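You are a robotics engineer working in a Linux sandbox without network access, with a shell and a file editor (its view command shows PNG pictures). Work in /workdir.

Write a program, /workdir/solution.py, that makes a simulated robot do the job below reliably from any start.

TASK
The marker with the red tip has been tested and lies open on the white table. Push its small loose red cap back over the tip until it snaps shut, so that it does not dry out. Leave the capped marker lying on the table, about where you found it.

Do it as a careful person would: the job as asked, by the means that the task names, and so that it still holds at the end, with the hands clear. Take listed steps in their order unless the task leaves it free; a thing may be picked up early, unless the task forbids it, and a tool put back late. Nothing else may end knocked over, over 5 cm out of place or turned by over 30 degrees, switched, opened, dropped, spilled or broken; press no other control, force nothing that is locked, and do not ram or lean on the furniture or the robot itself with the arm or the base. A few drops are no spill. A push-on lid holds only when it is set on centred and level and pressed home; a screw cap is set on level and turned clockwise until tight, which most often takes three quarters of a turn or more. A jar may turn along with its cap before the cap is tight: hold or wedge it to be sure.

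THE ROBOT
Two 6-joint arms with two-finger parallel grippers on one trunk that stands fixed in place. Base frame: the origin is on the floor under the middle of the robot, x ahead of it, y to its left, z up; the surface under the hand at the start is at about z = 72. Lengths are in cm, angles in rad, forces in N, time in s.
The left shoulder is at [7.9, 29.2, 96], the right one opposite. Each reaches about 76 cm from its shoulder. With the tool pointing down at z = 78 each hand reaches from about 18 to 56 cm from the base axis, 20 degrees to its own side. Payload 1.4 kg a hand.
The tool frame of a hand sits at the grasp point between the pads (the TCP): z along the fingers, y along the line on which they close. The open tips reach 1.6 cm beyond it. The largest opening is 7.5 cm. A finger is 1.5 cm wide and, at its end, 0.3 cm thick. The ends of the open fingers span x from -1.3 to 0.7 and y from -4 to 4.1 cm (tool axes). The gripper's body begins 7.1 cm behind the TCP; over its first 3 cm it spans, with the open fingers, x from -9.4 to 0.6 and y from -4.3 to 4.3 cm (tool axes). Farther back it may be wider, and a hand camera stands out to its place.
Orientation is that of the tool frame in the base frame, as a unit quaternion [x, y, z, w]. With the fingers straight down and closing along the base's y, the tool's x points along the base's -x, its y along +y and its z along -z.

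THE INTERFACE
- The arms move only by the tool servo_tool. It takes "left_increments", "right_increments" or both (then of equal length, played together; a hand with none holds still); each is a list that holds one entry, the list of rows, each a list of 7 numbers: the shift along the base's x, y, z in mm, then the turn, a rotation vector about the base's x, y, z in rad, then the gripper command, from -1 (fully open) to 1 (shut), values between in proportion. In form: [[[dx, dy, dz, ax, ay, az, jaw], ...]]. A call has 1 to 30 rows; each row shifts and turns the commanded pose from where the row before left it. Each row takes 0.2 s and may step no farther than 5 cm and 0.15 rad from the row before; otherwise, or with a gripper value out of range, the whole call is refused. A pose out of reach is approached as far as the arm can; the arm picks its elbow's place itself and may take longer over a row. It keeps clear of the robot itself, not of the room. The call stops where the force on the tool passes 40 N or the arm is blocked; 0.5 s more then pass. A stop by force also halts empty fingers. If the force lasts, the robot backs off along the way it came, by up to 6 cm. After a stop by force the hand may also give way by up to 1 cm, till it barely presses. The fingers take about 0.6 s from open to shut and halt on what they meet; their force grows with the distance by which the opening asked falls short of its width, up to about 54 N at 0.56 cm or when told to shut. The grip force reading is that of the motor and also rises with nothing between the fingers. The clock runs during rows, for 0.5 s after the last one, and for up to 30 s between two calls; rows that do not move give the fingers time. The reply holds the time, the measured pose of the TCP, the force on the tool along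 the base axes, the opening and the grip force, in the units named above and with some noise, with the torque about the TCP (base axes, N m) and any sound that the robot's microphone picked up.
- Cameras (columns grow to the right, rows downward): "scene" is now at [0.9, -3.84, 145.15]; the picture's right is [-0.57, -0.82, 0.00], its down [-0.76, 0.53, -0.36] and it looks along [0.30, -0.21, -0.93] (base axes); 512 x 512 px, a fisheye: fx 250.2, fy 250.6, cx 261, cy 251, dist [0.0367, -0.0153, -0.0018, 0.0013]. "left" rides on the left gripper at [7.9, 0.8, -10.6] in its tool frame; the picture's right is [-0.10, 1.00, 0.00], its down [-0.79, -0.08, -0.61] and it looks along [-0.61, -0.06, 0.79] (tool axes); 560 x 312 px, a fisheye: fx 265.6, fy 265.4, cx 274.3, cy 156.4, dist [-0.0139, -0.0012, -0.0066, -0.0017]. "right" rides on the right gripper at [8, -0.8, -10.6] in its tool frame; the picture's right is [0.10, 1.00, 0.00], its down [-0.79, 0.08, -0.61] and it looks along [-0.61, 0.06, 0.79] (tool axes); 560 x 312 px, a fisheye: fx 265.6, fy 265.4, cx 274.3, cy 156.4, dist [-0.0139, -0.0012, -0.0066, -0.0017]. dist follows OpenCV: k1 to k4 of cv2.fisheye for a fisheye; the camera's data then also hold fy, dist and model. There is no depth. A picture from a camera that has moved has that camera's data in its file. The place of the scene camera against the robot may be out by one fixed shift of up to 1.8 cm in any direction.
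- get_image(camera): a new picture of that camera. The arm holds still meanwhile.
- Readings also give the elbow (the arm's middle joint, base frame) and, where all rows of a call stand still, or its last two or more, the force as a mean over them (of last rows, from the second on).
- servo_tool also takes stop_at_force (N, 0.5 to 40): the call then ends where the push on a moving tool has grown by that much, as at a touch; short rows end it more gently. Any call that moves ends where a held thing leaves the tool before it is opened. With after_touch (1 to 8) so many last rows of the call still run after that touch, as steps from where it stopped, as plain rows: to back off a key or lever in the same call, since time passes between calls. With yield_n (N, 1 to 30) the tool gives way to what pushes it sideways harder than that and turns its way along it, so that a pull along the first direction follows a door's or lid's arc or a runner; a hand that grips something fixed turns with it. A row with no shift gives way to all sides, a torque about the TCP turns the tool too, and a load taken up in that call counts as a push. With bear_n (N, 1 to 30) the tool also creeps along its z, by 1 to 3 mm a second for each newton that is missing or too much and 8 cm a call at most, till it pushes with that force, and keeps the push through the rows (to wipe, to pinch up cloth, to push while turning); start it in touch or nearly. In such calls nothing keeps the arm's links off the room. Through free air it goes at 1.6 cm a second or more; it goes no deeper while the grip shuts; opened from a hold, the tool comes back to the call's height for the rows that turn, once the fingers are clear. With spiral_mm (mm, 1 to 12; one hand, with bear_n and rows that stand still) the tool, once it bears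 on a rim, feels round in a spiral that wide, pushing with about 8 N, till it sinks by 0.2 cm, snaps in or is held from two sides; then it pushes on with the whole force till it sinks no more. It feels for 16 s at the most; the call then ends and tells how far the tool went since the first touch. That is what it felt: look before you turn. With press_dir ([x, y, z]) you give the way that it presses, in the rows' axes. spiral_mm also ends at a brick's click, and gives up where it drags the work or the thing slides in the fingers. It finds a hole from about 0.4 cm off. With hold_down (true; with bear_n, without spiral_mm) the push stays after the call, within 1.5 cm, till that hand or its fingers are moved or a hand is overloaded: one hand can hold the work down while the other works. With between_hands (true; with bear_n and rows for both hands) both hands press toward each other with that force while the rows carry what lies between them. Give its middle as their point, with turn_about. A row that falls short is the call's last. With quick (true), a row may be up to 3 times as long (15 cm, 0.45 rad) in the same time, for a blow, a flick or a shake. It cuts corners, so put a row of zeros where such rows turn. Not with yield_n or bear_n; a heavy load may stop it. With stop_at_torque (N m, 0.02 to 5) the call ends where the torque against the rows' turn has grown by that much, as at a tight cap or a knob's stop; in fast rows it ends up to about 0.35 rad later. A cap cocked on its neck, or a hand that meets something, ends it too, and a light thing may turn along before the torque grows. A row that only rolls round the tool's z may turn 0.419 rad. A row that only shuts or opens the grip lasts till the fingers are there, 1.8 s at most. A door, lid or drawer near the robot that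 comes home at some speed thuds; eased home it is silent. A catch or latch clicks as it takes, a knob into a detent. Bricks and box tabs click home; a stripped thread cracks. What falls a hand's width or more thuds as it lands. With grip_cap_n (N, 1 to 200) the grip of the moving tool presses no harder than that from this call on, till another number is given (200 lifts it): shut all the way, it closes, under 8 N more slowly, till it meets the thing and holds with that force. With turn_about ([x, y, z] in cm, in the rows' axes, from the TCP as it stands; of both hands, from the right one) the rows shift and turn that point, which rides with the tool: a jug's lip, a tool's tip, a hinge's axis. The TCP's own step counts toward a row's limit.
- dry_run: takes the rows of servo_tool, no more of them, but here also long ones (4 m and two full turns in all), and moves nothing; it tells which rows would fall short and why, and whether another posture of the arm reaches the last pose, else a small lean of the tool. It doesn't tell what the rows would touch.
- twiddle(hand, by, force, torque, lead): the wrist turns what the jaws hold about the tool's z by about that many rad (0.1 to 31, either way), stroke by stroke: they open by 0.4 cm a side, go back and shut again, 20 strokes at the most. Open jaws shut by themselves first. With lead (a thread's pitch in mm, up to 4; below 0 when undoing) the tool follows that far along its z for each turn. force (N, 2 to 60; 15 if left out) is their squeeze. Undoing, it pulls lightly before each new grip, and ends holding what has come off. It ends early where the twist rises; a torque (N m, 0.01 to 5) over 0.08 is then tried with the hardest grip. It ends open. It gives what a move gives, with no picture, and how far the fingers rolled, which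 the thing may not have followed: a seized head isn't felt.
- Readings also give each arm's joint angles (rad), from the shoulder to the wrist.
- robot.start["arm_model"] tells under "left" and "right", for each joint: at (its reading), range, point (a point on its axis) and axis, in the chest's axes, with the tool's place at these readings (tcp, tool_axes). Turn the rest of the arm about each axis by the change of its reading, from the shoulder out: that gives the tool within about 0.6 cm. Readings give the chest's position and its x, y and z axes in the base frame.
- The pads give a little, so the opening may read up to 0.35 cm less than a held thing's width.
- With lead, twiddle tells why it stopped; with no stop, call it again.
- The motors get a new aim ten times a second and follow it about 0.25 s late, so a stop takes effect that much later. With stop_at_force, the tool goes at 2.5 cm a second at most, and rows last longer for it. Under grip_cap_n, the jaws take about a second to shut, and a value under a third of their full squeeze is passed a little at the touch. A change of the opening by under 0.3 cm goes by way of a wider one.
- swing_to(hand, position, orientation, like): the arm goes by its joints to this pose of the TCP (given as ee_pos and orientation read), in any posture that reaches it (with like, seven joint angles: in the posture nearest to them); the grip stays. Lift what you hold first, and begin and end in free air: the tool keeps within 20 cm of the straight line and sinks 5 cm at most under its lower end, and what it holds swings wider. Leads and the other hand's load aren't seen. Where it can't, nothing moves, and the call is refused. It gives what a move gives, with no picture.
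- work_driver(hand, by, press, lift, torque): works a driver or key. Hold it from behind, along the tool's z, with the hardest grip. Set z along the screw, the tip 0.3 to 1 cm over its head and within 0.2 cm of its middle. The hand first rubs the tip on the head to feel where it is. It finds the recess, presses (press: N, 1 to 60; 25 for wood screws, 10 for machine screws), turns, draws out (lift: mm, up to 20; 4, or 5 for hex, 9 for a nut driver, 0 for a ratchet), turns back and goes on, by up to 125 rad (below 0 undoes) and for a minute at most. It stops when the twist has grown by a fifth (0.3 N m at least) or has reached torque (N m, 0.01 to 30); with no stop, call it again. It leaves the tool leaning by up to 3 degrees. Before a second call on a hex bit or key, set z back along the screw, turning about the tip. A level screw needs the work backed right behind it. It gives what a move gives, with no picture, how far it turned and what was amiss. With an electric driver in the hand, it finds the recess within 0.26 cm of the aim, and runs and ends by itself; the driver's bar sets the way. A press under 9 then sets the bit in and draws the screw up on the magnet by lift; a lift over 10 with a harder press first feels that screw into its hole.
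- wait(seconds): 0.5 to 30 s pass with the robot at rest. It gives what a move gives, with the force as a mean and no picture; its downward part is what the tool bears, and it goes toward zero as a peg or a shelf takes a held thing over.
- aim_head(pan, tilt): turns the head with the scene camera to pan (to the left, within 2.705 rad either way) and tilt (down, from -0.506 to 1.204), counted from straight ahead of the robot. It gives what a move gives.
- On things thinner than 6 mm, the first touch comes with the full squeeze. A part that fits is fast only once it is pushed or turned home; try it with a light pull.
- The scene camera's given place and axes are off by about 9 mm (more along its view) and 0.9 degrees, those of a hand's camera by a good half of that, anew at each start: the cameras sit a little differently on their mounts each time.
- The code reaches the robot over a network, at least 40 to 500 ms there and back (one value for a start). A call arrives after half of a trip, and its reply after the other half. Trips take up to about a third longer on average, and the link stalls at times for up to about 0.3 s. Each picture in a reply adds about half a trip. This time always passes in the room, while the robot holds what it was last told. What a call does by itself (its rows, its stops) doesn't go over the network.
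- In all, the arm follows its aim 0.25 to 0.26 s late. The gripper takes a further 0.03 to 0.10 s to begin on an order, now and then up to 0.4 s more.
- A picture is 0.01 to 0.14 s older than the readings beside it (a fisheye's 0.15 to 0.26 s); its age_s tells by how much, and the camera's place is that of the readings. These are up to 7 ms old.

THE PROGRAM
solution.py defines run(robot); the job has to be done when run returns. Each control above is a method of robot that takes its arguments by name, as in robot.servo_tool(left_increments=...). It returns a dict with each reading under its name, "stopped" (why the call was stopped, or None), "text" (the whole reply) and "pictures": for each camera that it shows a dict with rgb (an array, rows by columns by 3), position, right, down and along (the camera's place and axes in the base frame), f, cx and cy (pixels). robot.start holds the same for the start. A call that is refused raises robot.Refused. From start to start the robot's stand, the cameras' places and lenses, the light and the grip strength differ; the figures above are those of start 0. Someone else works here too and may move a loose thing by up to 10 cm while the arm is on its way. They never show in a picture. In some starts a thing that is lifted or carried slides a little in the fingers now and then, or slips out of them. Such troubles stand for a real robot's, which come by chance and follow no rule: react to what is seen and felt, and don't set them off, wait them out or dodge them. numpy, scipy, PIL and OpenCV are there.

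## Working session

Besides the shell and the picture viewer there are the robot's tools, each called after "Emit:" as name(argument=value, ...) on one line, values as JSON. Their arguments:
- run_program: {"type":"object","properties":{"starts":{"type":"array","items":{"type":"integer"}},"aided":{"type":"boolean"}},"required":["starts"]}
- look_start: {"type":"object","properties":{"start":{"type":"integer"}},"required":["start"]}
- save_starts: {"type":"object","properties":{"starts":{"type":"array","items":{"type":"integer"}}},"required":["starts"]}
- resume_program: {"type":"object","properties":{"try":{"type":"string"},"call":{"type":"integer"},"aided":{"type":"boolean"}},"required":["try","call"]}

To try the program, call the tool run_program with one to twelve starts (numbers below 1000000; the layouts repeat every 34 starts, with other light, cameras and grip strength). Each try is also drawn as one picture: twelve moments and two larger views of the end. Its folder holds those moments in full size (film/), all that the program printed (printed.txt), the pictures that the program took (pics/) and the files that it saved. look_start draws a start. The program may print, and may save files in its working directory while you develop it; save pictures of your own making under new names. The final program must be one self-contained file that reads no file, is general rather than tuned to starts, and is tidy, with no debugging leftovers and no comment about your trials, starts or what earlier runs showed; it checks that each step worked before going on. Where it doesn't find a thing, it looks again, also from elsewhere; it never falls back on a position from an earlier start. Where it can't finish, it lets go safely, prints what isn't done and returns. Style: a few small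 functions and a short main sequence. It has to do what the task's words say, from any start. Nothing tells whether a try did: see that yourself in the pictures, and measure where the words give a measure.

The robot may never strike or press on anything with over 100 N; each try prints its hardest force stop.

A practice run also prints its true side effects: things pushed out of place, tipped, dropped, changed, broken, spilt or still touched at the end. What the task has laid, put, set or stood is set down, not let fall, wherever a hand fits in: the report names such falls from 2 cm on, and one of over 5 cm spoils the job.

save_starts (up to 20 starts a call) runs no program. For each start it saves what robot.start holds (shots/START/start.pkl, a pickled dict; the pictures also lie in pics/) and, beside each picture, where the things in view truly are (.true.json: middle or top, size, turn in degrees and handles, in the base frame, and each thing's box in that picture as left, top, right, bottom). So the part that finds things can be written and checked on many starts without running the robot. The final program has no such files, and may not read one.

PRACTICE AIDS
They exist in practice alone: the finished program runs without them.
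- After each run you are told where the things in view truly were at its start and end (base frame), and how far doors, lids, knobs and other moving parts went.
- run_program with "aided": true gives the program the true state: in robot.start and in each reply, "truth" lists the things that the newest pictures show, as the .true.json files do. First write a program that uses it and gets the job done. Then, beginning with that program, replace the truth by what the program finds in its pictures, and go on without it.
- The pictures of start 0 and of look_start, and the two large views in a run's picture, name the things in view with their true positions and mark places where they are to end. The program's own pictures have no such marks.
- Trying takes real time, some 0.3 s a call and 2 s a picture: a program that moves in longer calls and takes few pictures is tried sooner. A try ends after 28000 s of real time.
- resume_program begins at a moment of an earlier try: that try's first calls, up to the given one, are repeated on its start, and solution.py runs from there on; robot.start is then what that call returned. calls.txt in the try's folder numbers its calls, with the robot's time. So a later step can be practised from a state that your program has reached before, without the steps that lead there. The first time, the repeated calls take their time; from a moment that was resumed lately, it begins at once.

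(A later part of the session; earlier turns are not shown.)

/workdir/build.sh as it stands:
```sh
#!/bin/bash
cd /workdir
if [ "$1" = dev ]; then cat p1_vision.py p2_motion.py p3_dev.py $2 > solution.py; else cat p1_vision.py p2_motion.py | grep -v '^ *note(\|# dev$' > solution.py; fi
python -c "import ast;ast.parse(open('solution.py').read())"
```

```bash
cd /workdir; cat p2_motion.py
```

```text
def find_nib(view, near, within):
    """The ray to the nib-sized blob that passes nearest to a point, or None."""
    sight = near - view.origin
    rays = [blob.ray for blob in view.blobs() if 0.25 < blob.span * norm(sight) < 1.0]
    ray = max(rays, key=lambda ray: ray @ sight, default=None)
    return ray if ray is not None and norm(np.cross(ray, sight)) < within else None


def find_cap_blob(view, near, within):
    """The cap-sized blob that lies nearest to a point, or None."""
    sight = near - view.origin
    blobs = [blob for blob in view.blobs() if 1.3 < blob.span * norm(sight) < 5.0]
    blob = max(blobs, key=lambda blob: blob.ray @ sight, default=None)
    return blob if blob is not None and norm(np.cross(blob.ray, sight)) < within else None


def mouth(cap):
    return cap.place + CAP_HALF * cap.axis


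# ---------------------------------------------------------------- the robot

class Bot:
    """The robot, its latest readings and what is known about the work."""

    def __init__(self, robot):
        self.robot, self.readings = robot, robot.start
        self.opening = {"left": WIDE, "right": WIDE}
        self.held = {}  # hand: the thing in its tool frame
        self.found_at = {}  # hand: the pose in which it puts its thing back
        self.mismatch = np.zeros(3)  # what the cameras add to the offset that the readings give
        self.snapped, self.setbacks = False, 0
        self.mount, self.mount_score, self.open_pictures = {}, {}, {}
        for hand in self.opening:
            picture, (place, rotation) = robot.start["pictures"][hand], self.pose(hand)
            axes = np.array([picture["right"], picture["down"], picture["along"]])
            self.mount[hand] = (picture["position"] - place) @ rotation, axes @ rotation
            self.mount_score[hand], self.open_pictures[hand] = 0.8, [picture]

    def pose(self, hand):
        rotation = Rotation.from_quat(self.readings[hand + "_orientation"]).as_matrix()
        return np.array(self.readings[hand + "_ee_pos"]), rotation

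    def way_to(self, hand, place, rotation):
        """The shift and the rotation vector that lead to a pose."""
        now, turned = self.pose(hand)
        return place - now, Rotation.from_matrix(rotation @ turned.T).as_rotvec()

    def listen(self, reply):
        """The cap snaps as it shuts and pops as it comes off."""
        for sound in re.findall(r"\b(snap|pop)\b", " ".join(re.findall("heard:.*", reply["text"]))):
            self.snapped = sound == "snap"

    def play(self, hand, steps, **options):
        """Run steps (a shift in cm and a rotation vector each) and check what the hands hold."""
        jaw = 1 - 2 * self.opening[hand] / WIDE
        rows = [[*(10 * step[:3]).tolist(), *step[3:].tolist(), jaw] for step in steps]
        for first in range(0, len(rows), 30):
            options[hand + "_increments"] = [rows[first:first + 30]]
            self.readings = self.robot.servo_tool(**options)
            self.listen(self.readings)
            for holder in list(self.held):
                if self.readings[holder + "_grip_width"] < 1.0:
                    del self.held[holder]
                    raise Trouble(f"the {holder} hand has lost the {WORK[holder]}")
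            if self.readings["stopped"]:
                raise Trouble(f"the {hand} hand was stopped: {self.readings['stopped']}")

    def shift(self, hand, shift, spin=np.zeros(3), pace=2.0, **options):
        count = int(max(norm(shift) / pace, norm(spin) / 0.12)) + 1
        self.play(hand, [np.r_[shift, spin] / count] * count + [np.zeros(6)], **options)

    def move(self, hand, place, rotation, pace=2.0, corrections=0):
        """Go to a pose; each correction takes up what the soft joints have left over."""
        spin, fingers = self.way_to(hand, place, rotation)[1], self.pose(hand)[1][:, 2]
        if abs(spin @ fingers) > 2:  # a long roll made while leaning would swing the wrist too wide
            self.shift(hand, np.zeros(3), fingers * (spin @ fingers))
        for _ in range(1 + corrections):
            self.shift(hand, *self.way_to(hand, place, rotation), pace)
            shift, spin = self.way_to(hand, place, rotation)
            if norm(shift) < 0.15:
                break
        note("m_short", v=norm(shift))
        note("m_spin", v=norm(spin))
        if norm(shift) > 3 or norm(spin) > 0.3:
            raise Trouble(f"the {hand} hand cannot reach {place.round(1)}")

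    def set_fingers(self, hand, opening):
        self.opening[hand] = opening
        self.play(hand, np.zeros((4, 6)))

    def touch_down(self, hand):
        self.play(hand, np.zeros((8, 6)), bear_n=2, press_dir=[0, 0, -1])

    def look(self, hand):
        """Take a picture; the first few with open fingers also calibrate the camera."""
        reply = self.robot.get_image(camera=hand)
        self.listen(reply)
        picture = reply["pictures"][hand]
        if self.opening[hand] == WIDE and len(self.open_pictures[hand]) < 6:
            self.open_pictures[hand].append(picture)
            self.calibrate(hand)
        (place, rotation), (origin, axes) = self.pose(hand), self.mount[hand]
        return View(picture, place + rotation @ origin, axes @ rotation.T)

    def calibrate(self, hand):
        """Put the camera where the rays to the two fingertips say that it sits."""
        view = View(self.open_pictures[hand][0], *self.mount[hand])
        tips, score = find_fingertips(self.open_pictures[hand], hand, view.pixels(FINGERTIPS))
        note("m_tips" + hand, v=score)
        if score > self.mount_score[hand]:
            across = [np.eye(3) - np.outer(ray, ray) for ray in view.rays(tips)]
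            origin = np.linalg.solve(sum(across), sum(a @ tip for a, tip in zip(across, FINGERTIPS)))
            self.mount[hand], self.mount_score[hand] = (origin, view.axes), score

    def hold(self, hand, thing):
        place, rotation = self.pose(hand)
        self.held[hand] = Thing((thing.place - place) @ rotation, thing.axis @ rotation)

    def in_hand(self, hand):
        (place, rotation), thing = self.pose(hand), self.held[hand]
        return Thing(place + rotation @ thing.place, rotation @ thing.axis)


# ---------------------------------------------------------------- picking up and putting down

def pointing_down(camera_side, lean=0.0):
    """Fingers down, then leaned by some degrees toward the side away from the camera."""
    x = unit(camera_side * [1, 1, 0])
    return np.column_stack([x, np.cross(-UP, x), -UP]) @ turn(LEFT, -lean)


def grasp_for_marker(marker):
    """The right hand's pose, leaned back where its camera would meet the robot's body."""
    crowding = 20.3 - (marker.place + 4 * marker.axis)[0]
    rotation = pointing_down(marker.axis, -np.clip(3.5 * crowding, 0, 28))
    return marker.place - GRIP_BEHIND_NIB * marker.axis + 0.8 * UP, rotation


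def plan_for_cap(cap):
    """The left hand's rotation for taking the cap, and for letting go of it again (or None).

    A cap that does not stand on its mouth is put right step by step: laid on its side,
    turned broadside to the arm, stood up.
    """
    inward = (SHOULDER["left"] - cap.place) * [1, 1, 0]
    stretch = max(norm(inward) - 45, 0)
    if cap.axis[2] < -0.7:
        return pointing_down(inward, np.clip(7.5 + 2.5 * stretch, 20, 40)), None
    if cap.axis[2] > 0.7:
        return pointing_down(turn(UP, 45) @ inward, 45), pointing_down(turn(UP, 80) @ inward, -32)
    heading = np.degrees(np.arctan2(np.cross(inward, cap.axis)[2], inward @ cap.axis))
    broadside = np.copysign(102, heading)
    if abs(heading - broadside) < 16 and stretch < 3:
        return pointing_down(cap.axis, -32), pointing_down(turn(UP, 0.45 * broadside) @ inward, 45)
    lean = turn(unit(np.cross(UP, inward)), min(2.5 * stretch, 20))
    rotation = lean @ pointing_down(cap.axis * np.sign(cap.axis @ inward))
    return rotation, turn(UP, broadside - heading) @ rotation


def grasp_for_cap(cap):
    rotation = plan_for_cap(cap)[0]
    if abs(cap.axis[2]) > 0.7:  # well within the pads: at their edge it would be squeezed out
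        return cap.place + 1.1 * UP + 0.55 * unit(rotation[:, 0] * [1, 1, 0]), rotation
    return cap.place - 1.2 * rotation[:, 2] + 0.3 * UP, rotation


def search(bot, hand, find):
    """Look down on the table from one place after another, beginning elsewhere after a setback."""
    bot.opening[hand] = WIDE
    for x, y in np.roll(LOOKOUTS[hand], -bot.setbacks, axis=0):
        bot.shift(hand, *bot.way_to(hand, [x, y, TABLE + 16], pointing_down(-AHEAD, -10)), pace=3)
        thing = find(bot.look(hand))
        if thing:
            return thing
    raise Trouble(f"the {WORK[hand]} is not found on the table")


def approach(bot, hand, find, grasp_for):
    """Come down over a thing, looking again on the way in case it has been moved."""
    thing, clearance = search(bot, hand, find), HIGH
    for _ in range(8):
        (place, rotation), low = grasp_for(thing), clearance == LOW
        bot.opening[hand] = NARROW if low else WIDE
        bot.move(hand, place - clearance * rotation[:, 2], rotation, corrections=int(low))
        seen = find(bot.look(hand))
        stayed = seen and norm(seen.place - thing.place) < clearance / 3 and seen.axis @ thing.axis > 0.98
        if low and stayed:
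            return seen
        if low:
            bot.shift(hand, (LOW - HIGH) * rotation[:, 2])
        thing, clearance = seen or search(bot, hand, find), LOW if stayed else HIGH
    raise Trouble(f"the {hand} hand does not get over the {WORK[hand]}")


def close_on(bot, hand, thing):
    """Shut the fingers, make sure of the hold, and lift."""
    bot.set_fingers(hand, 0)
    note("m_width" + hand, v=bot.readings[hand + "_grip_width"])
    if not 1.2 < bot.readings[hand + "_grip_width"] < 1.9:
        bot.set_fingers(hand, NARROW)
        raise Trouble(f"the {hand} hand has missed the {WORK[hand]}")
    bot.hold(hand, thing)
    bot.held[hand].place[1] = bot.held[hand].axis[1] = 0  # the fingers have centred it
    if hand == "left" or hand not in bot.found_at:  # the marker goes back to its first place
        bot.found_at[hand] = bot.pose(hand)
    bot.shift(hand, 3.5 * UP, pace=1)


def see_held_cap(bot, view):
    """Renew the cap's place in the left hand by its mouth end; the other may lie in shadow."""
    guess = bot.in_hand("left")
    blob = find_cap_blob(view, guess.place, 2.5)
    if blob:
        along = blob.outline @ guess.axis
        front = blob._replace(outline=blob.outline[along > np.percentile(along, 60)])
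        aside = unit(np.cross(guess.axis, blob.ray))
        frame = np.column_stack([blob.ray, aside, np.cross(blob.ray, aside)])
        rim = mouth(guess) + CAP_RADIUS * np.cross(guess.axis, aside)
        lead = (view.on_plane(blob.outline[along.argmax()], rim, blob.ray) - rim) @ frame[:, 2]
        guess = Thing(guess.place + lead * frame[:, 2], guess.axis)
        cap, misfit = fit_cap(view, front, guess, frame, (0.3, 0.5, 0.1), (0.2, 0.2, 0.2))
        note("m_heldcap", v=np.mean(abs(misfit)))
        if abs(misfit).mean() < 2:
            bot.hold("left", cap)
            return cap
    raise Trouble("the cap is not seen in the left hand")


def see_held_marker(bot, view):
    """Renew the nib's place in the right hand."""
    guess, (place, rotation) = bot.in_hand("right"), bot.pose("right")
    ray = find_nib(view, guess.place, 1.5)
    if ray is None:
        raise Trouble("the nib is not seen in the right hand")
    note("m_rniboff", v=norm(np.cross(ray, guess.place - view.origin)))
    note("m_rnibspan", v=max(view.blobs(), key=lambda b: b.ray @ ray).span * norm(guess.place - view.origin))
    down = np.cross(guess.axis, rotation[:, 1])
    bot.hold("right", Thing(view.on_plane(ray, place + 0.8 * down, down), guess.axis))


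def take_cap(bot):
    """Take the cap by its top, standing it on its mouth first if need be."""
    park(bot, "right")
    for _ in range(6):
        cap = approach(bot, "left", find_cap, grasp_for_cap)
        note("cap", place=cap.place, axis=cap.axis)
        bot.move("left", *grasp_for_cap(cap), pace=0.7, corrections=2)
        if abs(cap.axis[2]) < 0.7:
            bot.touch_down("left")
        close_on(bot, "left", cap)
        release = plan_for_cap(cap)[1]
        if release is None:
            return
        put_down(bot, "left", TURNING_SPOT, release)
    raise Trouble("the cap does not stand up")


def take_marker(bot):
    """Take the marker by its barrel, with the fingertips on the table."""
    park(bot, "left")
    marker = approach(bot, "right", partial(find_marker, capped=bot.snapped), grasp_for_marker)
    place, rotation = grasp_for_marker(marker)
    bot.move("right", place + 0.4 * UP, rotation, pace=0.7, corrections=1)
    bot.touch_down("right")
    close_on(bot, "right", marker)


def park(bot, hand):
    """Bring a hand to its own side: low if it holds the cap, else high."""
    if hand in bot.held:
        bot.move(hand, np.array([33, 16, TABLE + 6]), pointing_down(-AHEAD, 20))
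        return
    if bot.pose(hand)[0][2] < TABLE + 8:
        bot.shift(hand, 7 * UP)
    bot.move(hand, np.array([33, 16 if hand == "left" else -26, TABLE + 18]), pointing_down(-AHEAD))


def put_down(bot, hand, place, rotation):
    """Lower the held thing until it touches the table, let go and draw back."""
    bot.move(hand, place + 3 * UP, rotation, corrections=1)
    bot.move(hand, place + 0.5 * UP, rotation, pace=0.7, corrections=1)
    bot.touch_down(hand)
    del bot.held[hand]
    bot.set_fingers(hand, NARROW)
    bot.shift(hand, -8 * rotation[:, 2], pace=1)


def put_back(bot, hand):
    if hand in bot.held:
        park(bot, "left" if hand == "right" else "right")
        put_down(bot, hand, *bot.found_at[hand])


# ---------------------------------------------------------------- capping

def aligning(axis, along, closing):
    """The hand's rotation that turns a held axis along one way and the tool's y along another."""
    return Rotation.align_vectors([along, closing], [axis, LEFT])[0].as_matrix()


def present(bot):
    """Raise the nib to the meeting place and bring the cap before it, well apart."""
    see_held_marker(bot, bot.look("right"))
    see_held_cap(bot, bot.look("left"))
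    nib, cap = bot.held["right"], bot.held["left"]
    rotation = turn(ACROSS, -2) @ aligning(nib.axis, LINE, -ACROSS)
    bot.move("right", MEETING - rotation @ nib.place, rotation, corrections=1)
    rotation = aligning(cap.axis, -LINE, -NORMAL)
    bot.move("left", MEETING + FAR * LINE - rotation @ mouth(cap), rotation, corrections=1)


def offset(bot):
    """Where the cap's mouth is from the nib, as (gap, aside, height)."""
    return (mouth(bot.in_hand("left")) - bot.in_hand("right").place) @ FRAME + bot.mismatch


def sight_nib(bot):
    """Look at the nib from the left hand and tell by how much the offset is out."""
    view = bot.look("left")
    sight = mouth(see_held_cap(bot, view)) - FRAME @ offset(bot) - view.origin
    ray = find_nib(view, view.origin + sight, 4.0)
    if ray is None:
        raise Trouble("the left camera does not see the nib")
    note("m_niboff", v=norm(np.cross(ray, sight)))
    note("m_nibrow", v=view.pixels((view.origin + ray)[None])[0, 1])
    note("m_nibspan", v=max(view.blobs(), key=lambda b: b.ray @ ray).span * norm(sight))
    note("m_nibred", v=view.sample(view.redness, (view.origin + ray)[None])[0])
    return (sight - ray * (ray @ sight)) @ FRAME


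def sight_cap(bot, view):
    """Correct gap and aside by the right camera. Returns the cap, or None if it is not seen."""
    nib, height = bot.in_hand("right"), offset(bot)[2]
    blob = find_cap_blob(view, nib.place + 1.5 * nib.axis, 3.5)
    if blob is None:
        return None
    outline = blob.outline[np.linalg.norm(np.cross(blob.outline, nib.place - view.origin), axis=1) > 0.5]
    points = np.array([view.on_plane(ray, nib.place + height * NORMAL, NORMAL) for ray in outline])
    front = points[points @ LINE < (points @ LINE).min() + 0.5]
    guess = Thing(front.mean(axis=0) + CAP_HALF * nib.axis, -nib.axis)
    cap, misfit = fit_cap(view, blob._replace(outline=outline), guess, FRAME, (2, 2, 0.05), (1, 2, 10))
    note("m_inliers", v=np.mean(abs(misfit) < 0.8))
    if np.mean(abs(misfit) < 0.8) < 0.33:
        return None
    bot.mismatch[:2] += ((mouth(cap) - nib.place) @ FRAME - offset(bot))[:2]
    return cap


def shift_mouth(bot, shift, spin):
    """Move the cap, turning it about its mouth."""
    pivot = mouth(bot.in_hand("left")) - bot.pose("left")[0]
    bot.shift("left", shift, spin, turn_about=pivot.tolist())


def steer(bot, gap, stride):
    """Advance the cap until this gap is left, keeping it on the line by the readings."""
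    for _ in range(2 + int(max(offset(bot)[0] - gap + 0.6, 0) / stride)):
        error = offset(bot)
        note("steer", e=error)
        if error[0] < gap + stride / 2:
            return
        sideways = np.clip(0.7 * error[1:], -0.6 * stride, 0.6 * stride)
        bot.shift("left", -FRAME @ np.r_[stride, sideways])
    raise Trouble("the cap catches on the tip")


def meet(bot):
    """Feel the way toward the nib until both cameras have had their say on the offset."""
    bot.mismatch = np.zeros(3)
    bot.mismatch += sight_nib(bot)
    for gap in np.linspace(3.8, -0.2, 6):
        steer(bot, gap, 0.5)
        if sight_cap(bot, bot.look("right")):
            return
    raise Trouble("the right camera does not see the cap")


def gap_in_view(bot):
    """The widest gap, up to NEAR, at which the cap's mouth is well within the right picture."""
    nib, gaps = bot.in_hand("right"), np.linspace(NEAR, 1.0, 5)
    rows = bot.look("right").pixels(nib.place + np.outer(gaps, nib.axis))[:, 1]
    note("m_row", v=rows[0])
    return np.interp(22, rows, gaps)


def line_up(bot):
    """Turn the cap onto the marker's line and bring its mouth a little before the nib.

    The left camera tells the height, and from two distances the pitch; the right one the rest.
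    """
    spin, near = np.zeros(3), gap_in_view(bot)
    for attempt in range(6):
        shift_mouth(bot, FRAME @ ([FAR + 1.5, 0, 0] - offset(bot)), spin)
        steer(bot, FAR, 0.5)
        bot.mismatch[2] += sight_nib(bot)[2]
        far = offset(bot)[0]
        steer(bot, NEAR + 0.7, 0.5)
        drift = sight_nib(bot)[2] / (far - offset(bot)[0])
        bot.mismatch[2] += drift * far
        steer(bot, near, 0.25)
        view = bot.look("right")
        see_held_marker(bot, view)
        cap = sight_cap(bot, view)
        if cap is None:
            raise Trouble("the right camera does not see the cap")
        pitch, yaw = drift - bot.in_hand("left").axis @ NORMAL, -cap.axis @ ACROSS
        note("line", offset=offset(bot), mis=bot.mismatch, yaw=np.degrees(yaw), pitch=np.degrees(pitch), drift=np.degrees(drift))
        if norm(offset(bot) - [near, 0, 0]) < 0.5 and max(abs(yaw), abs(pitch)) < 0.025 + 0.005 * attempt:
            return
        spin = pitch * ACROSS - yaw * NORMAL
    raise Trouble("cap and marker do not come into line")


def slide_on(bot):
    """Slide the cap over the nib, up to the marker's shoulder."""
    for gap in (0.8, 0.1, -0.7, -1.4, -2.1):
        steer(bot, gap, 0.25)
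        before = offset(bot)  # dev
        sight_cap(bot, bot.look("right"))
        note("slide", seen=norm(offset(bot) - before) > 0, offset=offset(bot), change=offset(bot) - before)


def press_home(bot):
    """Push until the cap snaps, rocking it if need be, and ease off again."""
    pushed = -offset(bot)[0] - NIB_TO_SHOULDER
    while not bot.snapped and pushed < MOST_PUSH:
        bot.shift("left", -0.3 * LINE, pace=0.15)
        pushed += 0.3
    note("pushed", over=pushed, snapped=bot.snapped, offset=offset(bot))
    lean = np.zeros(3)
    for step in range(1, 17):
        if bot.snapped:
            break
        goal = 0.01 * step * (turn(LINE, 60 * step) @ ACROSS)
        shift_mouth(bot, np.zeros(3), goal - lean)
        lean = goal
        note("rock", step=step, snapped=bot.snapped, offset=offset(bot))
    bot.shift("left", max(pushed, 0) * LINE, pace=0.3)
    if not bot.snapped:
        raise Trouble("the cap does not snap shut")


def put_cap_on(bot):
    """Bring cap and marker together; if that fails, draw the cap clear of the nib."""
    present(bot)
    try:
        meet(bot)
        line_up(bot)
        slide_on(bot)
        press_home(bot)
    except Trouble:
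        if not bot.snapped:
            bot.shift("left", 6 * LINE, pace=0.5)
        raise


def release_cap(bot):
    del bot.held["left"]
    bot.set_fingers("left", NARROW)
    bot.shift("left", 7 * LINE, pace=1)


def check_marker(bot):
    """Make sure that the marker lies where it was found, with its cap on."""
    find = partial(find_marker, capped=True)
    marker = find(bot.look("right")) or search(bot, "right", find)
    (place, rotation), (home, heading) = grasp_for_marker(marker), bot.found_at["right"]
    note("check", off=place - home, turn=np.degrees(np.arccos(rotation[:, 0] @ heading[:, 0])))
    if norm(place - home) > 3 or rotation[:, 0] @ heading[:, 0] < 0.95:
        raise Trouble("the marker does not lie where it was found")


# ---------------------------------------------------------------- the job

def do_job(bot):
    """Do what is still left to do. Each try at capping begins with empty hands."""
    if not bot.snapped:
        put_back(bot, "right")
        put_back(bot, "left")
        take_cap(bot)
        take_marker(bot)
        put_cap_on(bot)
    if "left" in bot.held:
        release_cap(bot)
    if "right" not in bot.held:
        take_marker(bot)
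    put_back(bot, "right")
    check_marker(bot)


def give_up(bot):
    """Lay down what the hands hold and tell what is not done."""
    for hand in ("right", "left"):
        try:
            put_back(bot, hand)
            park(bot, hand)
        except (Trouble, bot.robot.Refused) as trouble:
            print(f"The {hand} hand could not get clear: {trouble}.")
    if bot.snapped:
        print("Not done: the marker is capped, but not known to lie where it was found.")
    else:
        print("Not done: the marker is not capped.")


def run(robot):
    bot = Bot(robot)
    while bot.setbacks < 6:
        try:
            do_job(bot)
            print("The marker is capped and lies where it was found.")
            return
        except (Trouble, robot.Refused) as trouble:
            print(f"Setback: {trouble}.")
            bot.setbacks += 1
    give_up(bot)
```

```bash
cd /workdir; cat p4_mix.py; echo ------; cat p4_inj.py; echo -----; cat p3_dev.py; ./build.sh dev p4_mix.py; ls runs | tail -3
```

```text
MOV={(36, 16, 95, 34, -20, 99): ((28.5, 3), (27, -10, 0)), (37, 13, 91, 29, -16, 101): ((31, 11), (23, -9, -10))}

_do=do_job
def prelude(bot):
    s=bot.robot.start; p=np.r_[s['left_ee_pos'],s['right_ee_pos']]; c,m=MOV[min(MOV,key=lambda q:norm(p-q))]
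    goal=np.array([*c,TABLE+2.8]); R=plan_for_cap(Thing(goal,-UP))[0]; lean=np.degrees(np.arccos(-R[2,2]))
    park(bot,'right')
    g=lambda cap:(cap.place+1.1*UP,pointing_down(SHOULDER['left']-cap.place,lean))
    cap=approach(bot,'left',find_cap,g); bot.move('left',*g(cap),pace=0.7,corrections=2); close_on(bot,'left',cap)
    put_down(bot,'left',goal,R)
    global grasp_for_marker
    real=grasp_for_marker; ax=turn(UP,m[2])@-AHEAD; p2,R2=real(Thing(np.array([m[0],m[1],72.8])+6.4*ax,ax)); ln=np.degrees(np.arccos(-R2[2,2]))
    grasp_for_marker=lambda k:(real(k)[0],pointing_down(k.axis,-ln))
    take_marker(bot); grasp_for_marker=real
    put_down(bot,'right',p2,R2); park(bot,'right')
    bot.found_at={}; note('PRELUDE DONE')
K={0: (36, 16, 95, 34, -20, 99), 2: (27, 5, 98, 34, -20, 91), 4: (37, 13, 91, 29, -16, 101), 5: (32, 11, 95, 35, -18, 96)}

def do_job(bot):
    global find_cap,MOST_PUSH,press_home
    if not hasattr(bot,'pre'):
        bot.pre=1; s=bot.robot.start; p=np.r_[s['left_ee_pos'],s['right_ee_pos']]; n=min(K,key=lambda q:norm(p-K[q]))
        if n in(0,4): prelude(bot)
        if n in(2,5):
            real=find_cap
            def flipped(view):
                c=real(view); return c and Thing(c.place,-c.axis)
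            find_cap=flipped
            try: take_cap(bot); put_back(bot,'left')
            finally: find_cap=real; note('PRELUDE DONE')
    _do(bot)
------
INJ={(27, 5, 98, 34, -20, 91): ('left', 'line_up/steer', 2), (36, 16, 95, 34, -20, 99): ('right', 'present', 1), (31, 13, 100, 39, -18, 91): ('right', 'put_down', 1), (31, 13, 101, 35, -19, 94): ('left', 'present', 1), (37, 13, 91, 29, -16, 101): ('left', 'slide_on', 8), (32, 11, 95, 35, -18, 96): ('right', 'put_down', 2)}

_servo=Proxy.servo_tool
def servo_tool(s,**k):
    if not hasattr(s,'inj'):
        p=np.r_[s.start['left_ee_pos'],s.start['right_ee_pos']]; key=min(INJ,key=lambda q:norm(p-q)); s.inj=list(INJ[key]) if norm(p-key)<1.5 else [0,'none',0]
    h,tag,n=s.inj
    if tag in s.who() and h+'_increments' in k:
        s.inj[2]-=1
        if n==1:
            rows=k[h+'_increments'][0]; m=len(rows)//2
            k[h+'_increments']=[[r[:6]+[0.2 if m<=i<m+3 else r[6]] for i,r in enumerate(rows+[[0]*6+[1]]*5)][:30]]
            note('LET GO '+h)
    return _servo(s,**k)
Proxy.servo_tool=servo_tool
-----


import pickle, sys, traceback
LOG=[]; NOTES=open('notes.txt','w')
def note(what,**k):
    print(len(LOG),what,' '.join(f'{a}={np.round(np.asarray(b,float),2)}' for a,b in k.items()),file=NOTES,flush=True)
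class Proxy:
    def __init__(s,r): s.r=r; s.start=r.start; s.state=r.start; LOG.append(dict(r.start,tag='start')); s.Refused=r.Refused; s.T={}
    def who(s): return '/'.join(f.name for f in traceback.extract_stack()[:-2] if 'solution' in f.filename and f.name not in('run','_run','do_job','play','look','<module>'))
    def servo_tool(s,**k):
        r=s.state=s.r.servo_tool(**k); LOG.append(dict(r,call=k,tag=s.who()))
        ex=[l for l in r['text'].split('\n') if not l.startswith(('left_','right_','clock','chest','head','left joints','right joints'))]
        if ex or r['stopped']: note(f"{s.who()} {ex} {r['stopped']}")
        return r
    def get_image(s,camera):
        r=s.r.get_image(camera=camera)
        for t in r.get('truth',[]):
            if t['centre'][1]<35 and t['centre'][0]<70 and t['name'] in('marker','marker cap'): s.T[t['name'][-1].replace('r','m').replace('p','c')]=t
        LOG.append(dict(r,state=s.state,cam=camera,tag=s.who(),T=dict(s.T)))
        note(f"  pic {camera} {s.who()} t={s.state['clock']} "+' '.join(f"{k}{t['centre']} {t['tilt']}" for k,t in s.T.items()))
        return r
_run=run
def run(robot):
    try: _run(Proxy(robot))
    finally: pickle.dump(LOG,open('log.pkl','wb'))
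031_start58207
031_start58208
031_start58209
```

Emit:
run_program(starts=[2,5,0,4], aided=true)

```text
start 2: the program ran to its end; ended at 330 s after 204 calls; force stops 0; side effects: none; picture: runs/032_start2/film.png
truly, at the start (base frame, cm): marker middle [36.4, -15.0, 72.8], turned -90.0 degrees; refill pot cap middle [45.5, -32.5, 77.2], turned -2.0 degrees; ink refill pot middle [45.5, -32.5, 74.8], turned -2.0 degrees; refill pot cap middle [46.0, -40.5, 77.2], turned -16.0 degrees; marker cap middle [43.0, -1.0, 73.7], turned -90.0 degrees; ink refill pot middle [46.0, -40.5, 74.8], turned -16.0 degrees; refill pot cap middle [45.0, -48.5, 77.2], turned -32.0 degrees; ruler middle [43.8, 19.0, 72.1], turned -88.0 degrees; ink refill pot middle [45.0, -48.5, 74.8], turned -32.0 degrees
truly, at the end (base frame, cm): marker middle [36.3, -15.3, 72.8], turned -92.0 degrees; marker cap middle [30.8, -15.1, 72.9], turned -91.0 degrees; refill pot cap middle [45.5, -32.5, 77.2], turned -2.0 degrees; ruler middle [43.8, 19.0, 72.1], turned -88.0 degrees; ink refill pot middle [45.5, -32.5, 74.8], turned -2.0 degrees; refill pot cap middle [46.0, -40.5, 77.2], turned -16.0 degrees; ink refill pot middle [46.0, -40.5, 74.8], turned -16.0 degrees; refill pot cap middle [45.0, -48.5, 77.2], turned -32.0 degrees; ink refill pot middle [45.0, -48.5, 74.8], turned -32.0 degrees; marker cap middle [42.8, 46.8, 73.2], turned 178.0 degrees; marker cap middle [49.1, 46.8, 73.2], turned 2.0 degrees; paper strip middle [68.1, 17.6, 72.4], its own corners [[53.2, 22.2, 72.0], [53.3, 12.9, 73.8], [83.0, 13.2, 73.3], [82.9, 22.6, 72.0]], 100% lying open; marker middle [45.8, 51.7, 73.1], turned -2.0 degrees; marker middle [42.8, 52.3, 73.1], turned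 178.0 degrees; tray of untested markers middle [47.5, 52.0, 72.7], turned -90.0 degrees; marker middle [49.1, 52.3, 73.1], turned 2.0 degrees
The marker is capped and lies where it was found.

start 5: the program ran to its end; ended at 279 s after 211 calls; force stops 0; side effects: none; picture: runs/032_start5/film.png
truly, at the start (base frame, cm): marker middle [36.4, -10.0, 72.8], turned -90.0 degrees; refill pot cap middle [45.5, -27.5, 77.2], turned -2.0 degrees; ink refill pot middle [45.5, -27.5, 74.8], turned -2.0 degrees; marker cap middle [43.0, 4.0, 73.7], turned -90.0 degrees; refill pot cap middle [46.0, -35.5, 77.2], turned -16.0 degrees; ruler middle [43.8, 24.0, 72.1], turned -88.0 degrees; ink refill pot middle [46.0, -35.5, 74.8], turned -16.0 degrees; refill pot cap middle [45.0, -43.5, 77.2], turned -32.0 degrees; ink refill pot middle [45.0, -43.5, 74.8], turned -32.0 degrees; paper strip middle [68.1, 22.6, 72.4], its own corners [[53.2, 27.2, 72.0], [53.3, 17.9, 73.8], [83.0, 18.2, 73.3], [82.9, 27.6, 72.0]], 100% lying open
truly, at the end (base frame, cm): marker middle [36.6, -9.5, 72.8], turned -88.0 degrees; marker cap middle [31.1, -9.6, 72.9], turned 89.0 degrees; refill pot cap middle [45.5, -27.5, 77.2], turned -2.0 degrees; ink refill pot middle [45.5, -27.5, 74.8], turned -2.0 degrees; ruler middle [43.8, 24.0, 72.1], turned -88.0 degrees; refill pot cap middle [46.0, -35.5, 77.2], turned -16.0 degrees; ink refill pot middle [46.0, -35.5, 74.8], turned -16.0 degrees; refill pot cap middle [45.0, -43.5, 77.2], turned -32.0 degrees; ink refill pot middle [45.0, -43.5, 74.8], turned -32.0 degrees; paper strip middle [68.1, 22.6, 72.4], its own corners [[53.2, 27.2, 72.0], [53.3, 17.9, 73.8], [83.0, 18.2, 73.3], [82.9, 27.6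, 72.0]], 100% lying open; marker cap middle [42.8, 51.8, 73.2], turned 178.0 degrees; marker cap middle [49.1, 51.8, 73.2], turned 2.0 degrees
The marker is capped and lies where it was found.

start 0: the program ran to its end; ended at 209 s after 154 calls; force stops 0; side effects: none; picture: runs/032_start0/film.png
truly, at the start (base frame, cm): marker middle [31.4, -10.0, 72.8], turned -90.0 degrees; refill pot cap middle [40.5, -27.5, 77.2], turned -2.0 degrees; ruler middle [38.8, 24.0, 72.1], turned -88.0 degrees; marker cap middle [38.0, 4.0, 73.7], turned -90.0 degrees; ink refill pot middle [40.5, -27.5, 74.8], turned -2.0 degrees; refill pot cap middle [41.0, -35.5, 77.2], turned -16.0 degrees; ink refill pot middle [41.0, -35.5, 74.8], turned -16.0 degrees; refill pot cap middle [40.0, -43.5, 77.2], turned -32.0 degrees; ink refill pot middle [40.0, -43.5, 74.8], turned -32.0 degrees; paper strip middle [63.1, 22.6, 72.4], its own corners [[48.2, 27.2, 72.0], [48.3, 17.9, 73.8], [78.0, 18.2, 73.3], [77.9, 27.6, 72.0]], 100% lying open; marker cap middle [37.8, 51.8, 73.2], turned 178.0 degrees; marker cap middle [44.1, 51.8, 73.2], turned 2.0 degrees
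truly, at the end (base frame, cm): marker middle [26.5, -11.5, 72.8], turned -97.0 degrees; marker cap middle [21.0, -11.1, 72.9], turned 85.0 degrees; ruler middle [38.8, 24.0, 72.1], turned -88.0 degrees; refill pot cap middle [40.5, -27.5, 77.2], turned -2.0 degrees; ink refill pot middle [40.5, -27.5, 74.8], turned -2.0 degrees; refill pot cap middle [41.0, -35.5, 77.2], turned -16.0 degrees; ink refill pot middle [41.0, -35.5, 74.8], turned -16.0 degrees; refill pot cap middle [40.0, -43.5, 77.2], turned -32.0 degrees; ink refill pot middle [40.0, -43.5, 74.8], turned -32.0 degrees; paper strip middle [63.1, 22.6, 72.4], its own corners [[48.2, 27.2, 72.0], [48.3, 17.9, 73.8], [78.0, 18.2, 73.3], [77.9, 27.6, 72.0]], 100% lying open; marker cap middle [37.8, 51.8, 73.2], turned 178.0 degrees; marker cap middle [44.1, 51.8, 73.2], turned 2.0 degrees; marker middle [40.8, 56.7, 73.1], turned -2.0 degrees
The marker is capped and lies where it was found.

start 4: the program ran to its end; ended at 204 s after 163 calls; force stops 0; side effects: marker red was pushed out of place; picture: runs/032_start4/film.png
truly, at the start (base frame, cm): marker middle [31.4, -10.0, 72.8], turned -90.0 degrees; marker cap middle [38.0, 4.0, 73.7], turned -90.0 degrees; ruler middle [38.8, 24.0, 72.1], turned -88.0 degrees; refill pot cap middle [40.5, -27.5, 77.2], turned -2.0 degrees; ink refill pot middle [40.5, -27.5, 74.8], turned -2.0 degrees; refill pot cap middle [41.0, -35.5, 77.2], turned -16.0 degrees; paper strip middle [63.1, 22.6, 72.4], its own corners [[48.2, 27.2, 72.0], [48.3, 17.9, 73.8], [78.0, 18.2, 73.3], [77.9, 27.6, 72.0]], 100% lying open; ink refill pot middle [41.0, -35.5, 74.8], turned -16.0 degrees; refill pot cap middle [40.0, -43.5, 77.2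], turned -32.0 degrees; ink refill pot middle [40.0, -43.5, 74.8], turned -32.0 degrees; marker cap middle [37.8, 51.8, 73.2], turned 178.0 degrees; marker cap middle [44.1, 51.8, 73.2], turned 2.0 degrees
truly, at the end (base frame, cm): marker middle [23.3, -9.8, 72.8], turned -104.0 degrees; marker cap middle [18.0, -8.5, 72.9], turned 76.0 degrees; ruler middle [38.8, 24.0, 72.1], turned -88.0 degrees; refill pot cap middle [40.5, -27.5, 77.2], turned -2.0 degrees; ink refill pot middle [40.5, -27.5, 74.8], turned -2.0 degrees; refill pot cap middle [41.0, -35.5, 77.2], turned -16.0 degrees; ink refill pot middle [41.0, -35.5, 74.8], turned -16.0 degrees; paper strip middle [63.1, 22.6, 72.4], its own corners [[48.2, 27.2, 72.0], [48.3, 17.9, 73.8], [78.0, 18.2, 73.3], [77.9, 27.6, 72.0]], 100% lying open; refill pot cap middle [40.0, -43.5, 77.2], turned -32.0 degrees; ink refill pot middle [40.0, -43.5, 74.8], turned -32.0 degrees; marker cap middle [37.8, 51.8, 73.2], turned 178.0 degrees; marker cap middle [44.1, 51.8, 73.2], turned 2.0 degrees; marker middle [40.8, 56.7, 73.1], turned -2.0 degrees
The marker is capped and lies where it was found.
```

```bash
cd /workdir; for s in 2 5 0 4; do echo == $s; grep -h "Setback" runs/032_start$s/printed.txt; grep -h "rock\|pushed\|PRELUDE" runs/032_start$s/notes.txt | tail -4; done; ./build.sh dev p4_inj.py
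```

```text
== 2
58 PRELUDE DONE 
193 pushed over=1.33 snapped=1.0 offset=[-2.54 -0.    0.07]
== 5
61 PRELUDE DONE 
200 pushed over=1.31 snapped=1.0 offset=[-2.57  0.03  0.17]
== 0
40 PRELUDE DONE 
143 pushed over=1.55 snapped=1.0 offset=[-2.56  0.02  0.06]
== 4
58 PRELUDE DONE 
152 pushed over=1.19 snapped=1.0 offset=[-2.59  0.04  0.07]
```

Emit:
run_program(starts=[0,1,2,3,4,5], aided=true)

```text
start 0: the program ran to its end; ended at 199 s after 147 calls; force stops 0; side effects: none; picture: runs/033_start0/film.png
truly, at the start (base frame, cm): marker middle [31.4, -10.0, 72.8], turned -90.0 degrees; refill pot cap middle [40.5, -27.5, 77.2], turned -2.0 degrees; ruler middle [38.8, 24.0, 72.1], turned -88.0 degrees; marker cap middle [38.0, 4.0, 73.7], turned -90.0 degrees; ink refill pot middle [40.5, -27.5, 74.8], turned -2.0 degrees; refill pot cap middle [41.0, -35.5, 77.2], turned -16.0 degrees; ink refill pot middle [41.0, -35.5, 74.8], turned -16.0 degrees; refill pot cap middle [40.0, -43.5, 77.2], turned -32.0 degrees; ink refill pot middle [40.0, -43.5, 74.8], turned -32.0 degrees; paper strip middle [63.1, 22.6, 72.4], its own corners [[48.2, 27.2, 72.0], [48.3, 17.9, 73.8], [78.0, 18.2, 73.3], [77.9, 27.6, 72.0]], 100% lying open; marker cap middle [37.8, 51.8, 73.2], turned 178.0 degrees; marker cap middle [44.1, 51.8, 73.2], turned 2.0 degrees
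truly, at the end (base frame, cm): marker middle [31.3, -10.0, 72.8], turned -89.0 degrees; marker cap middle [25.8, -10.1, 72.9], turned 90.0 degrees; ruler middle [38.8, 24.0, 72.1], turned -88.0 degrees; refill pot cap middle [40.5, -27.5, 77.2], turned -2.0 degrees; ink refill pot middle [40.5, -27.5, 74.8], turned -2.0 degrees; refill pot cap middle [41.0, -35.5, 77.2], turned -16.0 degrees; ink refill pot middle [41.0, -35.5, 74.8], turned -16.0 degrees; refill pot cap middle [40.0, -43.5, 77.2], turned -32.0 degrees; ink refill pot middle [40.0, -43.5, 74.8], turned -32.0 degrees; paper strip middle [63.1, 22.6, 72.4], its own corners [[48.2, 27.2, 72.0], [48.3, 17.9, 73.8], [78.0, 18.2, 73.3], [77.9, 27.6, 72.0]], 100% lying open; marker cap middle [37.8, 51.8, 73.2], turned 178.0 degrees; marker cap middle [44.1, 51.8, 73.2], turned 2.0 degrees; marker middle [40.8, 56.7, 73.1], turned -2.0 degrees
Setback: the right hand has lost the marker.
The marker is capped and lies where it was found.

start 1: the program ran to its end; ended at 152 s after 125 calls; force stops 0; side effects: none; picture: runs/033_start1/film.png
truly, at the start (base frame, cm): marker middle [36.4, -10.0, 72.8], turned -90.0 degrees; refill pot cap middle [45.5, -27.5, 77.2], turned -2.0 degrees; ink refill pot middle [45.5, -27.5, 74.8], turned -2.0 degrees; refill pot cap middle [46.0, -35.5, 77.2], turned -16.0 degrees; ink refill pot middle [46.0, -35.5, 74.8], turned -16.0 degrees; marker cap middle [43.0, 4.0, 73.7], turned -90.0 degrees; refill pot cap middle [45.0, -43.5, 77.2], turned -32.0 degrees; ink refill pot middle [45.0, -43.5, 74.8], turned -32.0 degrees; ruler middle [43.8, 24.0, 72.1], turned -88.0 degrees
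truly, at the end (base frame, cm): marker middle [36.2, -10.2, 72.8], turned 74.0 degrees; marker cap middle [30.7, -10.1, 72.9], turned 89.0 degrees; refill pot cap middle [45.5, -27.5, 77.2], turned -2.0 degrees; ink refill pot middle [45.5, -27.5, 74.8], turned -2.0 degrees; ruler middle [43.8, 24.0, 72.1], turned -88.0 degrees; refill pot cap middle [46.0, -35.5, 77.2], turned -16.0 degrees; ink refill pot middle [46.0, -35.5, 74.8], turned -16.0 degrees; refill pot cap middle [45.0, -43.5, 77.2], turned -32.0 degrees; ink refill pot middle [45.0, -43.5, 74.8], turned -32.0 degrees; paper strip middle [68.1, 22.6, 72.4], its own corners [[53.2, 27.2, 72.0], [53.3, 17.9, 73.8], [83.0, 18.2, 73.3], [82.9, 27.6, 72.0]], 100% lying open; marker cap middle [42.8, 51.8, 73.2], turned 178.0 degrees; marker cap middle [49.1, 51.8, 73.2], turned 2.0 degrees; marker middle [45.8, 56.7, 73.1], turned -2.0 degrees
Setback: the right hand has lost the marker.
The marker is capped and lies where it was found.

start 2: the program ran to its end; ended at 145 s after 106 calls; force stops 0; side effects: none; picture: runs/033_start2/film.png
truly, at the start (base frame, cm): marker middle [36.4, -15.0, 72.8], turned -90.0 degrees; refill pot cap middle [45.5, -32.5, 77.2], turned -2.0 degrees; ink refill pot middle [45.5, -32.5, 74.8], turned -2.0 degrees; refill pot cap middle [46.0, -40.5, 77.2], turned -16.0 degrees; marker cap middle [43.0, -1.0, 73.7], turned -90.0 degrees; ink refill pot middle [46.0, -40.5, 74.8], turned -16.0 degrees; refill pot cap middle [45.0, -48.5, 77.2], turned -32.0 degrees; ruler middle [43.8, 19.0, 72.1], turned -88.0 degrees; ink refill pot middle [45.0, -48.5, 74.8], turned -32.0 degrees
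truly, at the end (base frame, cm): marker middle [36.5, -15.2, 72.8], turned -91.0 degrees; marker cap middle [30.9, -15.1, 72.9], turned 89.0 degrees; refill pot cap middle [45.5, -32.5, 77.2], turned -2.0 degrees; ink refill pot middle [45.5, -32.5, 74.8], turned -2.0 degrees; ruler middle [43.8, 19.0, 72.1], turned -88.0 degrees; refill pot cap middle [46.0, -40.5, 77.2], turned -16.0 degrees; ink refill pot middle [46.0, -40.5, 74.8], turned -16.0 degrees; refill pot cap middle [45.0, -48.5, 77.2], turned -32.0 degrees; ink refill pot middle [45.0, -48.5, 74.8], turned -32.0 degrees; marker cap middle [42.8, 46.8, 73.2], turned 178.0 degrees; marker cap middle [49.1, 46.8, 73.2], turned 2.0 degrees; paper strip middle [68.1, 17.6, 72.4], its own corners [[53.2, 22.2, 72.0], [53.3, 12.9, 73.8], [83.0, 13.2, 73.3], [82.9, 22.6, 72.0]], 100% lying open; marker middle [45.8, 51.7, 73.1], turned -2.0 degrees; marker middle [42.8, 52.3, 73.1], turned 178.0 degrees; tray of untested markers middle [47.5, 52.0, 72.7], turned -90.0 degrees; marker middle [49.1, 52.3, 73.1], turned 2.0 degrees
The marker is capped and lies where it was found.

start 3: the program ran to its end; ended at 266 s after 192 calls; force stops 0; side effects: none; picture: runs/033_start3/film.png
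truly, at the start (base frame, cm): marker middle [41.4, -10.0, 72.8], turned -90.0 degrees; refill pot cap middle [50.5, -27.5, 77.2], turned -2.0 degrees; ink refill pot middle [50.5, -27.5, 74.8], turned -2.0 degrees; refill pot cap middle [51.0, -35.5, 77.2], turned -16.0 degrees; ink refill pot middle [51.0, -35.5, 74.8], turned -16.0 degrees; refill pot cap middle [50.0, -43.5, 77.2], turned -32.0 degrees; marker cap middle [48.0, 4.0, 73.7], turned -90.0 degrees; ink refill pot middle [50.0, -43.5, 74.8], turned -32.0 degrees; ruler middle [48.8, 24.0, 72.1], turned -88.0 degrees
truly, at the end (base frame, cm): marker middle [41.4, -9.9, 72.8], turned -91.0 degrees; marker cap middle [35.9, -9.8, 72.9], turned -90.0 degrees; refill pot cap middle [50.5, -27.5, 77.2], turned -2.0 degrees; ink refill pot middle [50.5, -27.5, 74.8], turned -2.0 degrees; ruler middle [48.8, 24.0, 72.1], turned -88.0 degrees; refill pot cap middle [51.0, -35.5, 77.2], turned -16.0 degrees; ink refill pot middle [51.0, -35.5, 74.8], turned -16.0 degrees; refill pot cap middle [50.0, -43.5, 77.2], turned -32.0 degrees; ink refill pot middle [50.0, -43.5, 74.8], turned -32.0 degrees; marker cap middle [47.8, 51.8, 73.2], turned 178.0 degrees; paper strip middle [73.1, 22.6, 72.4], its own corners [[58.2, 27.2, 72.0], [58.3, 17.9, 73.8], [88.0, 18.2, 73.3], [87.9, 27.6, 72.0]], 100% lying open; marker cap middle [54.1, 51.8, 73.2], turned 2.0 degrees
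Setback: the left hand has lost the cap.
The marker is capped and lies where it was found.

start 4: the program ran to its end; ended at 146 s after 126 calls; force stops 0; side effects: none; picture: runs/033_start4/film.png
truly, at the start (base frame, cm): marker middle [31.4, -10.0, 72.8], turned -90.0 degrees; marker cap middle [38.0, 4.0, 73.7], turned -90.0 degrees; ruler middle [38.8, 24.0, 72.1], turned -88.0 degrees; refill pot cap middle [40.5, -27.5, 77.2], turned -2.0 degrees; ink refill pot middle [40.5, -27.5, 74.8], turned -2.0 degrees; refill pot cap middle [41.0, -35.5, 77.2], turned -16.0 degrees; paper strip middle [63.1, 22.6, 72.4], its own corners [[48.2, 27.2, 72.0], [48.3, 17.9, 73.8], [78.0, 18.2, 73.3], [77.9, 27.6, 72.0]], 100% lying open; ink refill pot middle [41.0, -35.5, 74.8], turned -16.0 degrees; refill pot cap middle [40.0, -43.5, 77.2], turned -32.0 degrees; ink refill pot middle [40.0, -43.5, 74.8], turned -32.0 degrees; marker cap middle [37.8, 51.8, 73.2], turned 178.0 degrees; marker cap middle [44.1, 51.8, 73.2], turned 2.0 degrees
truly, at the end (base frame, cm): marker middle [31.3, -10.0, 72.8], turned -90.0 degrees; marker cap middle [25.8, -10.0, 72.9], turned 90.0 degrees; ruler middle [38.8, 24.0, 72.1], turned -88.0 degrees; refill pot cap middle [40.5, -27.5, 77.2], turned -2.0 degrees; ink refill pot middle [40.5, -27.5, 74.8], turned -2.0 degrees; refill pot cap middle [41.0, -35.5, 77.2], turned -16.0 degrees; ink refill pot middle [41.0, -35.5, 74.8], turned -16.0 degrees; refill pot cap middle [40.0, -43.5, 77.2], turned -32.0 degrees; ink refill pot middle [40.0, -43.5, 74.8], turned -32.0 degrees; paper strip middle [63.1, 22.6, 72.4], its own corners [[48.2, 27.2, 72.0], [48.3, 17.9, 73.8], [78.0, 18.2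, 73.3], [77.9, 27.6, 72.0]], 100% lying open; marker cap middle [37.8, 51.8, 73.2], turned 178.0 degrees; marker cap middle [44.1, 51.8, 73.2], turned 2.0 degrees; marker middle [40.8, 56.7, 73.1], turned -2.0 degrees
The marker is capped and lies where it was found.

start 5: the program ran to its end; ended at 135 s after 125 calls; force stops 0; side effects: none; picture: runs/033_start5/film.png
truly, at the start (base frame, cm): marker middle [36.4, -10.0, 72.8], turned -90.0 degrees; refill pot cap middle [45.5, -27.5, 77.2], turned -2.0 degrees; ink refill pot middle [45.5, -27.5, 74.8], turned -2.0 degrees; marker cap middle [43.0, 4.0, 73.7], turned -90.0 degrees; refill pot cap middle [46.0, -35.5, 77.2], turned -16.0 degrees; ruler middle [43.8, 24.0, 72.1], turned -88.0 degrees; ink refill pot middle [46.0, -35.5, 74.8], turned -16.0 degrees; refill pot cap middle [45.0, -43.5, 77.2], turned -32.0 degrees; ink refill pot middle [45.0, -43.5, 74.8], turned -32.0 degrees; paper strip middle [68.1, 22.6, 72.4], its own corners [[53.2, 27.2, 72.0], [53.3, 17.9, 73.8], [83.0, 18.2, 73.3], [82.9, 27.6, 72.0]], 100% lying open
truly, at the end (base frame, cm): marker middle [36.3, -10.0, 72.8], turned -91.0 degrees; marker cap middle [30.8, -10.0, 72.9], turned 89.0 degrees; refill pot cap middle [45.5, -27.5, 77.2], turned -2.0 degrees; ink refill pot middle [45.5, -27.5, 74.8], turned -2.0 degrees; ruler middle [43.8, 24.0, 72.1], turned -88.0 degrees; refill pot cap middle [46.0, -35.5, 77.2], turned -16.0 degrees; ink refill pot middle [46.0, -35.5, 74.8], turned -16.0 degrees; refill pot cap middle [45.0, -43.5, 77.2], turned -32.0 degrees; ink refill pot middle [45.0, -43.5, 74.8], turned -32.0 degrees; paper strip middle [68.1, 22.6, 72.4], its own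 corners [[53.2, 27.2, 72.0], [53.3, 17.9, 73.8], [83.0, 18.2, 73.3], [82.9, 27.6, 72.0]], 100% lying open; marker cap middle [42.8, 51.8, 73.2], turned 178.0 degrees; marker cap middle [49.1, 51.8, 73.2], turned 2.0 degrees
Setback: the right hand has lost the marker.
The marker is capped and lies where it was found.
```

```bash
cd /workdir; for s in 2 4; do echo == $s; grep -n -A6 "LET GO" runs/033_start$s/notes.txt | cut -c1-200; done; ./build.sh; grep -n "note(\|# dev\|pickle\|truth\|open(" solution.py; awk 'length>110' solution.py; wc -l solution.py; python -m pyflakes solution.py 2>&1 | head; cp solution.py clean_v4.py
```

```text
== 2
59:41 LET GO left 
60-42 steer e=[ 5.47  0.13 -0.12]
61-43 steer e=[ 4.99 -0.08  0.39]
62-44   pic left put_cap_on/line_up/sight_nib t=61.0 m[39.0, -9.0, 77.3] 62 c[35.8, 1.6, 83.4] 66 
63-44 m_heldcap v=0.31
64-44 m_niboff v=0.12
65-44 m_nibrow v=66.23
== 4
169:97 LET GO left 
170-98 steer e=[-0.25 -0.08  0.14]
171-99 steer e=[-0.42  0.09 -0.05]
172-100 steer e=[-0.69  0.02  0.11]
173-101   pic right put_cap_on/slide_on t=105.9 m[39.5, -10.1, 77.1] 65 c[38.4, -3.9, 80.1] 66 
174-101 m_inliers v=0.75
175-101 slide seen=1.0 offset=[-0.92  0.    0.11] change=[-0.24 -0.02  0.  ]
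728 solution.py
python3.13: No module named pyflakes
```

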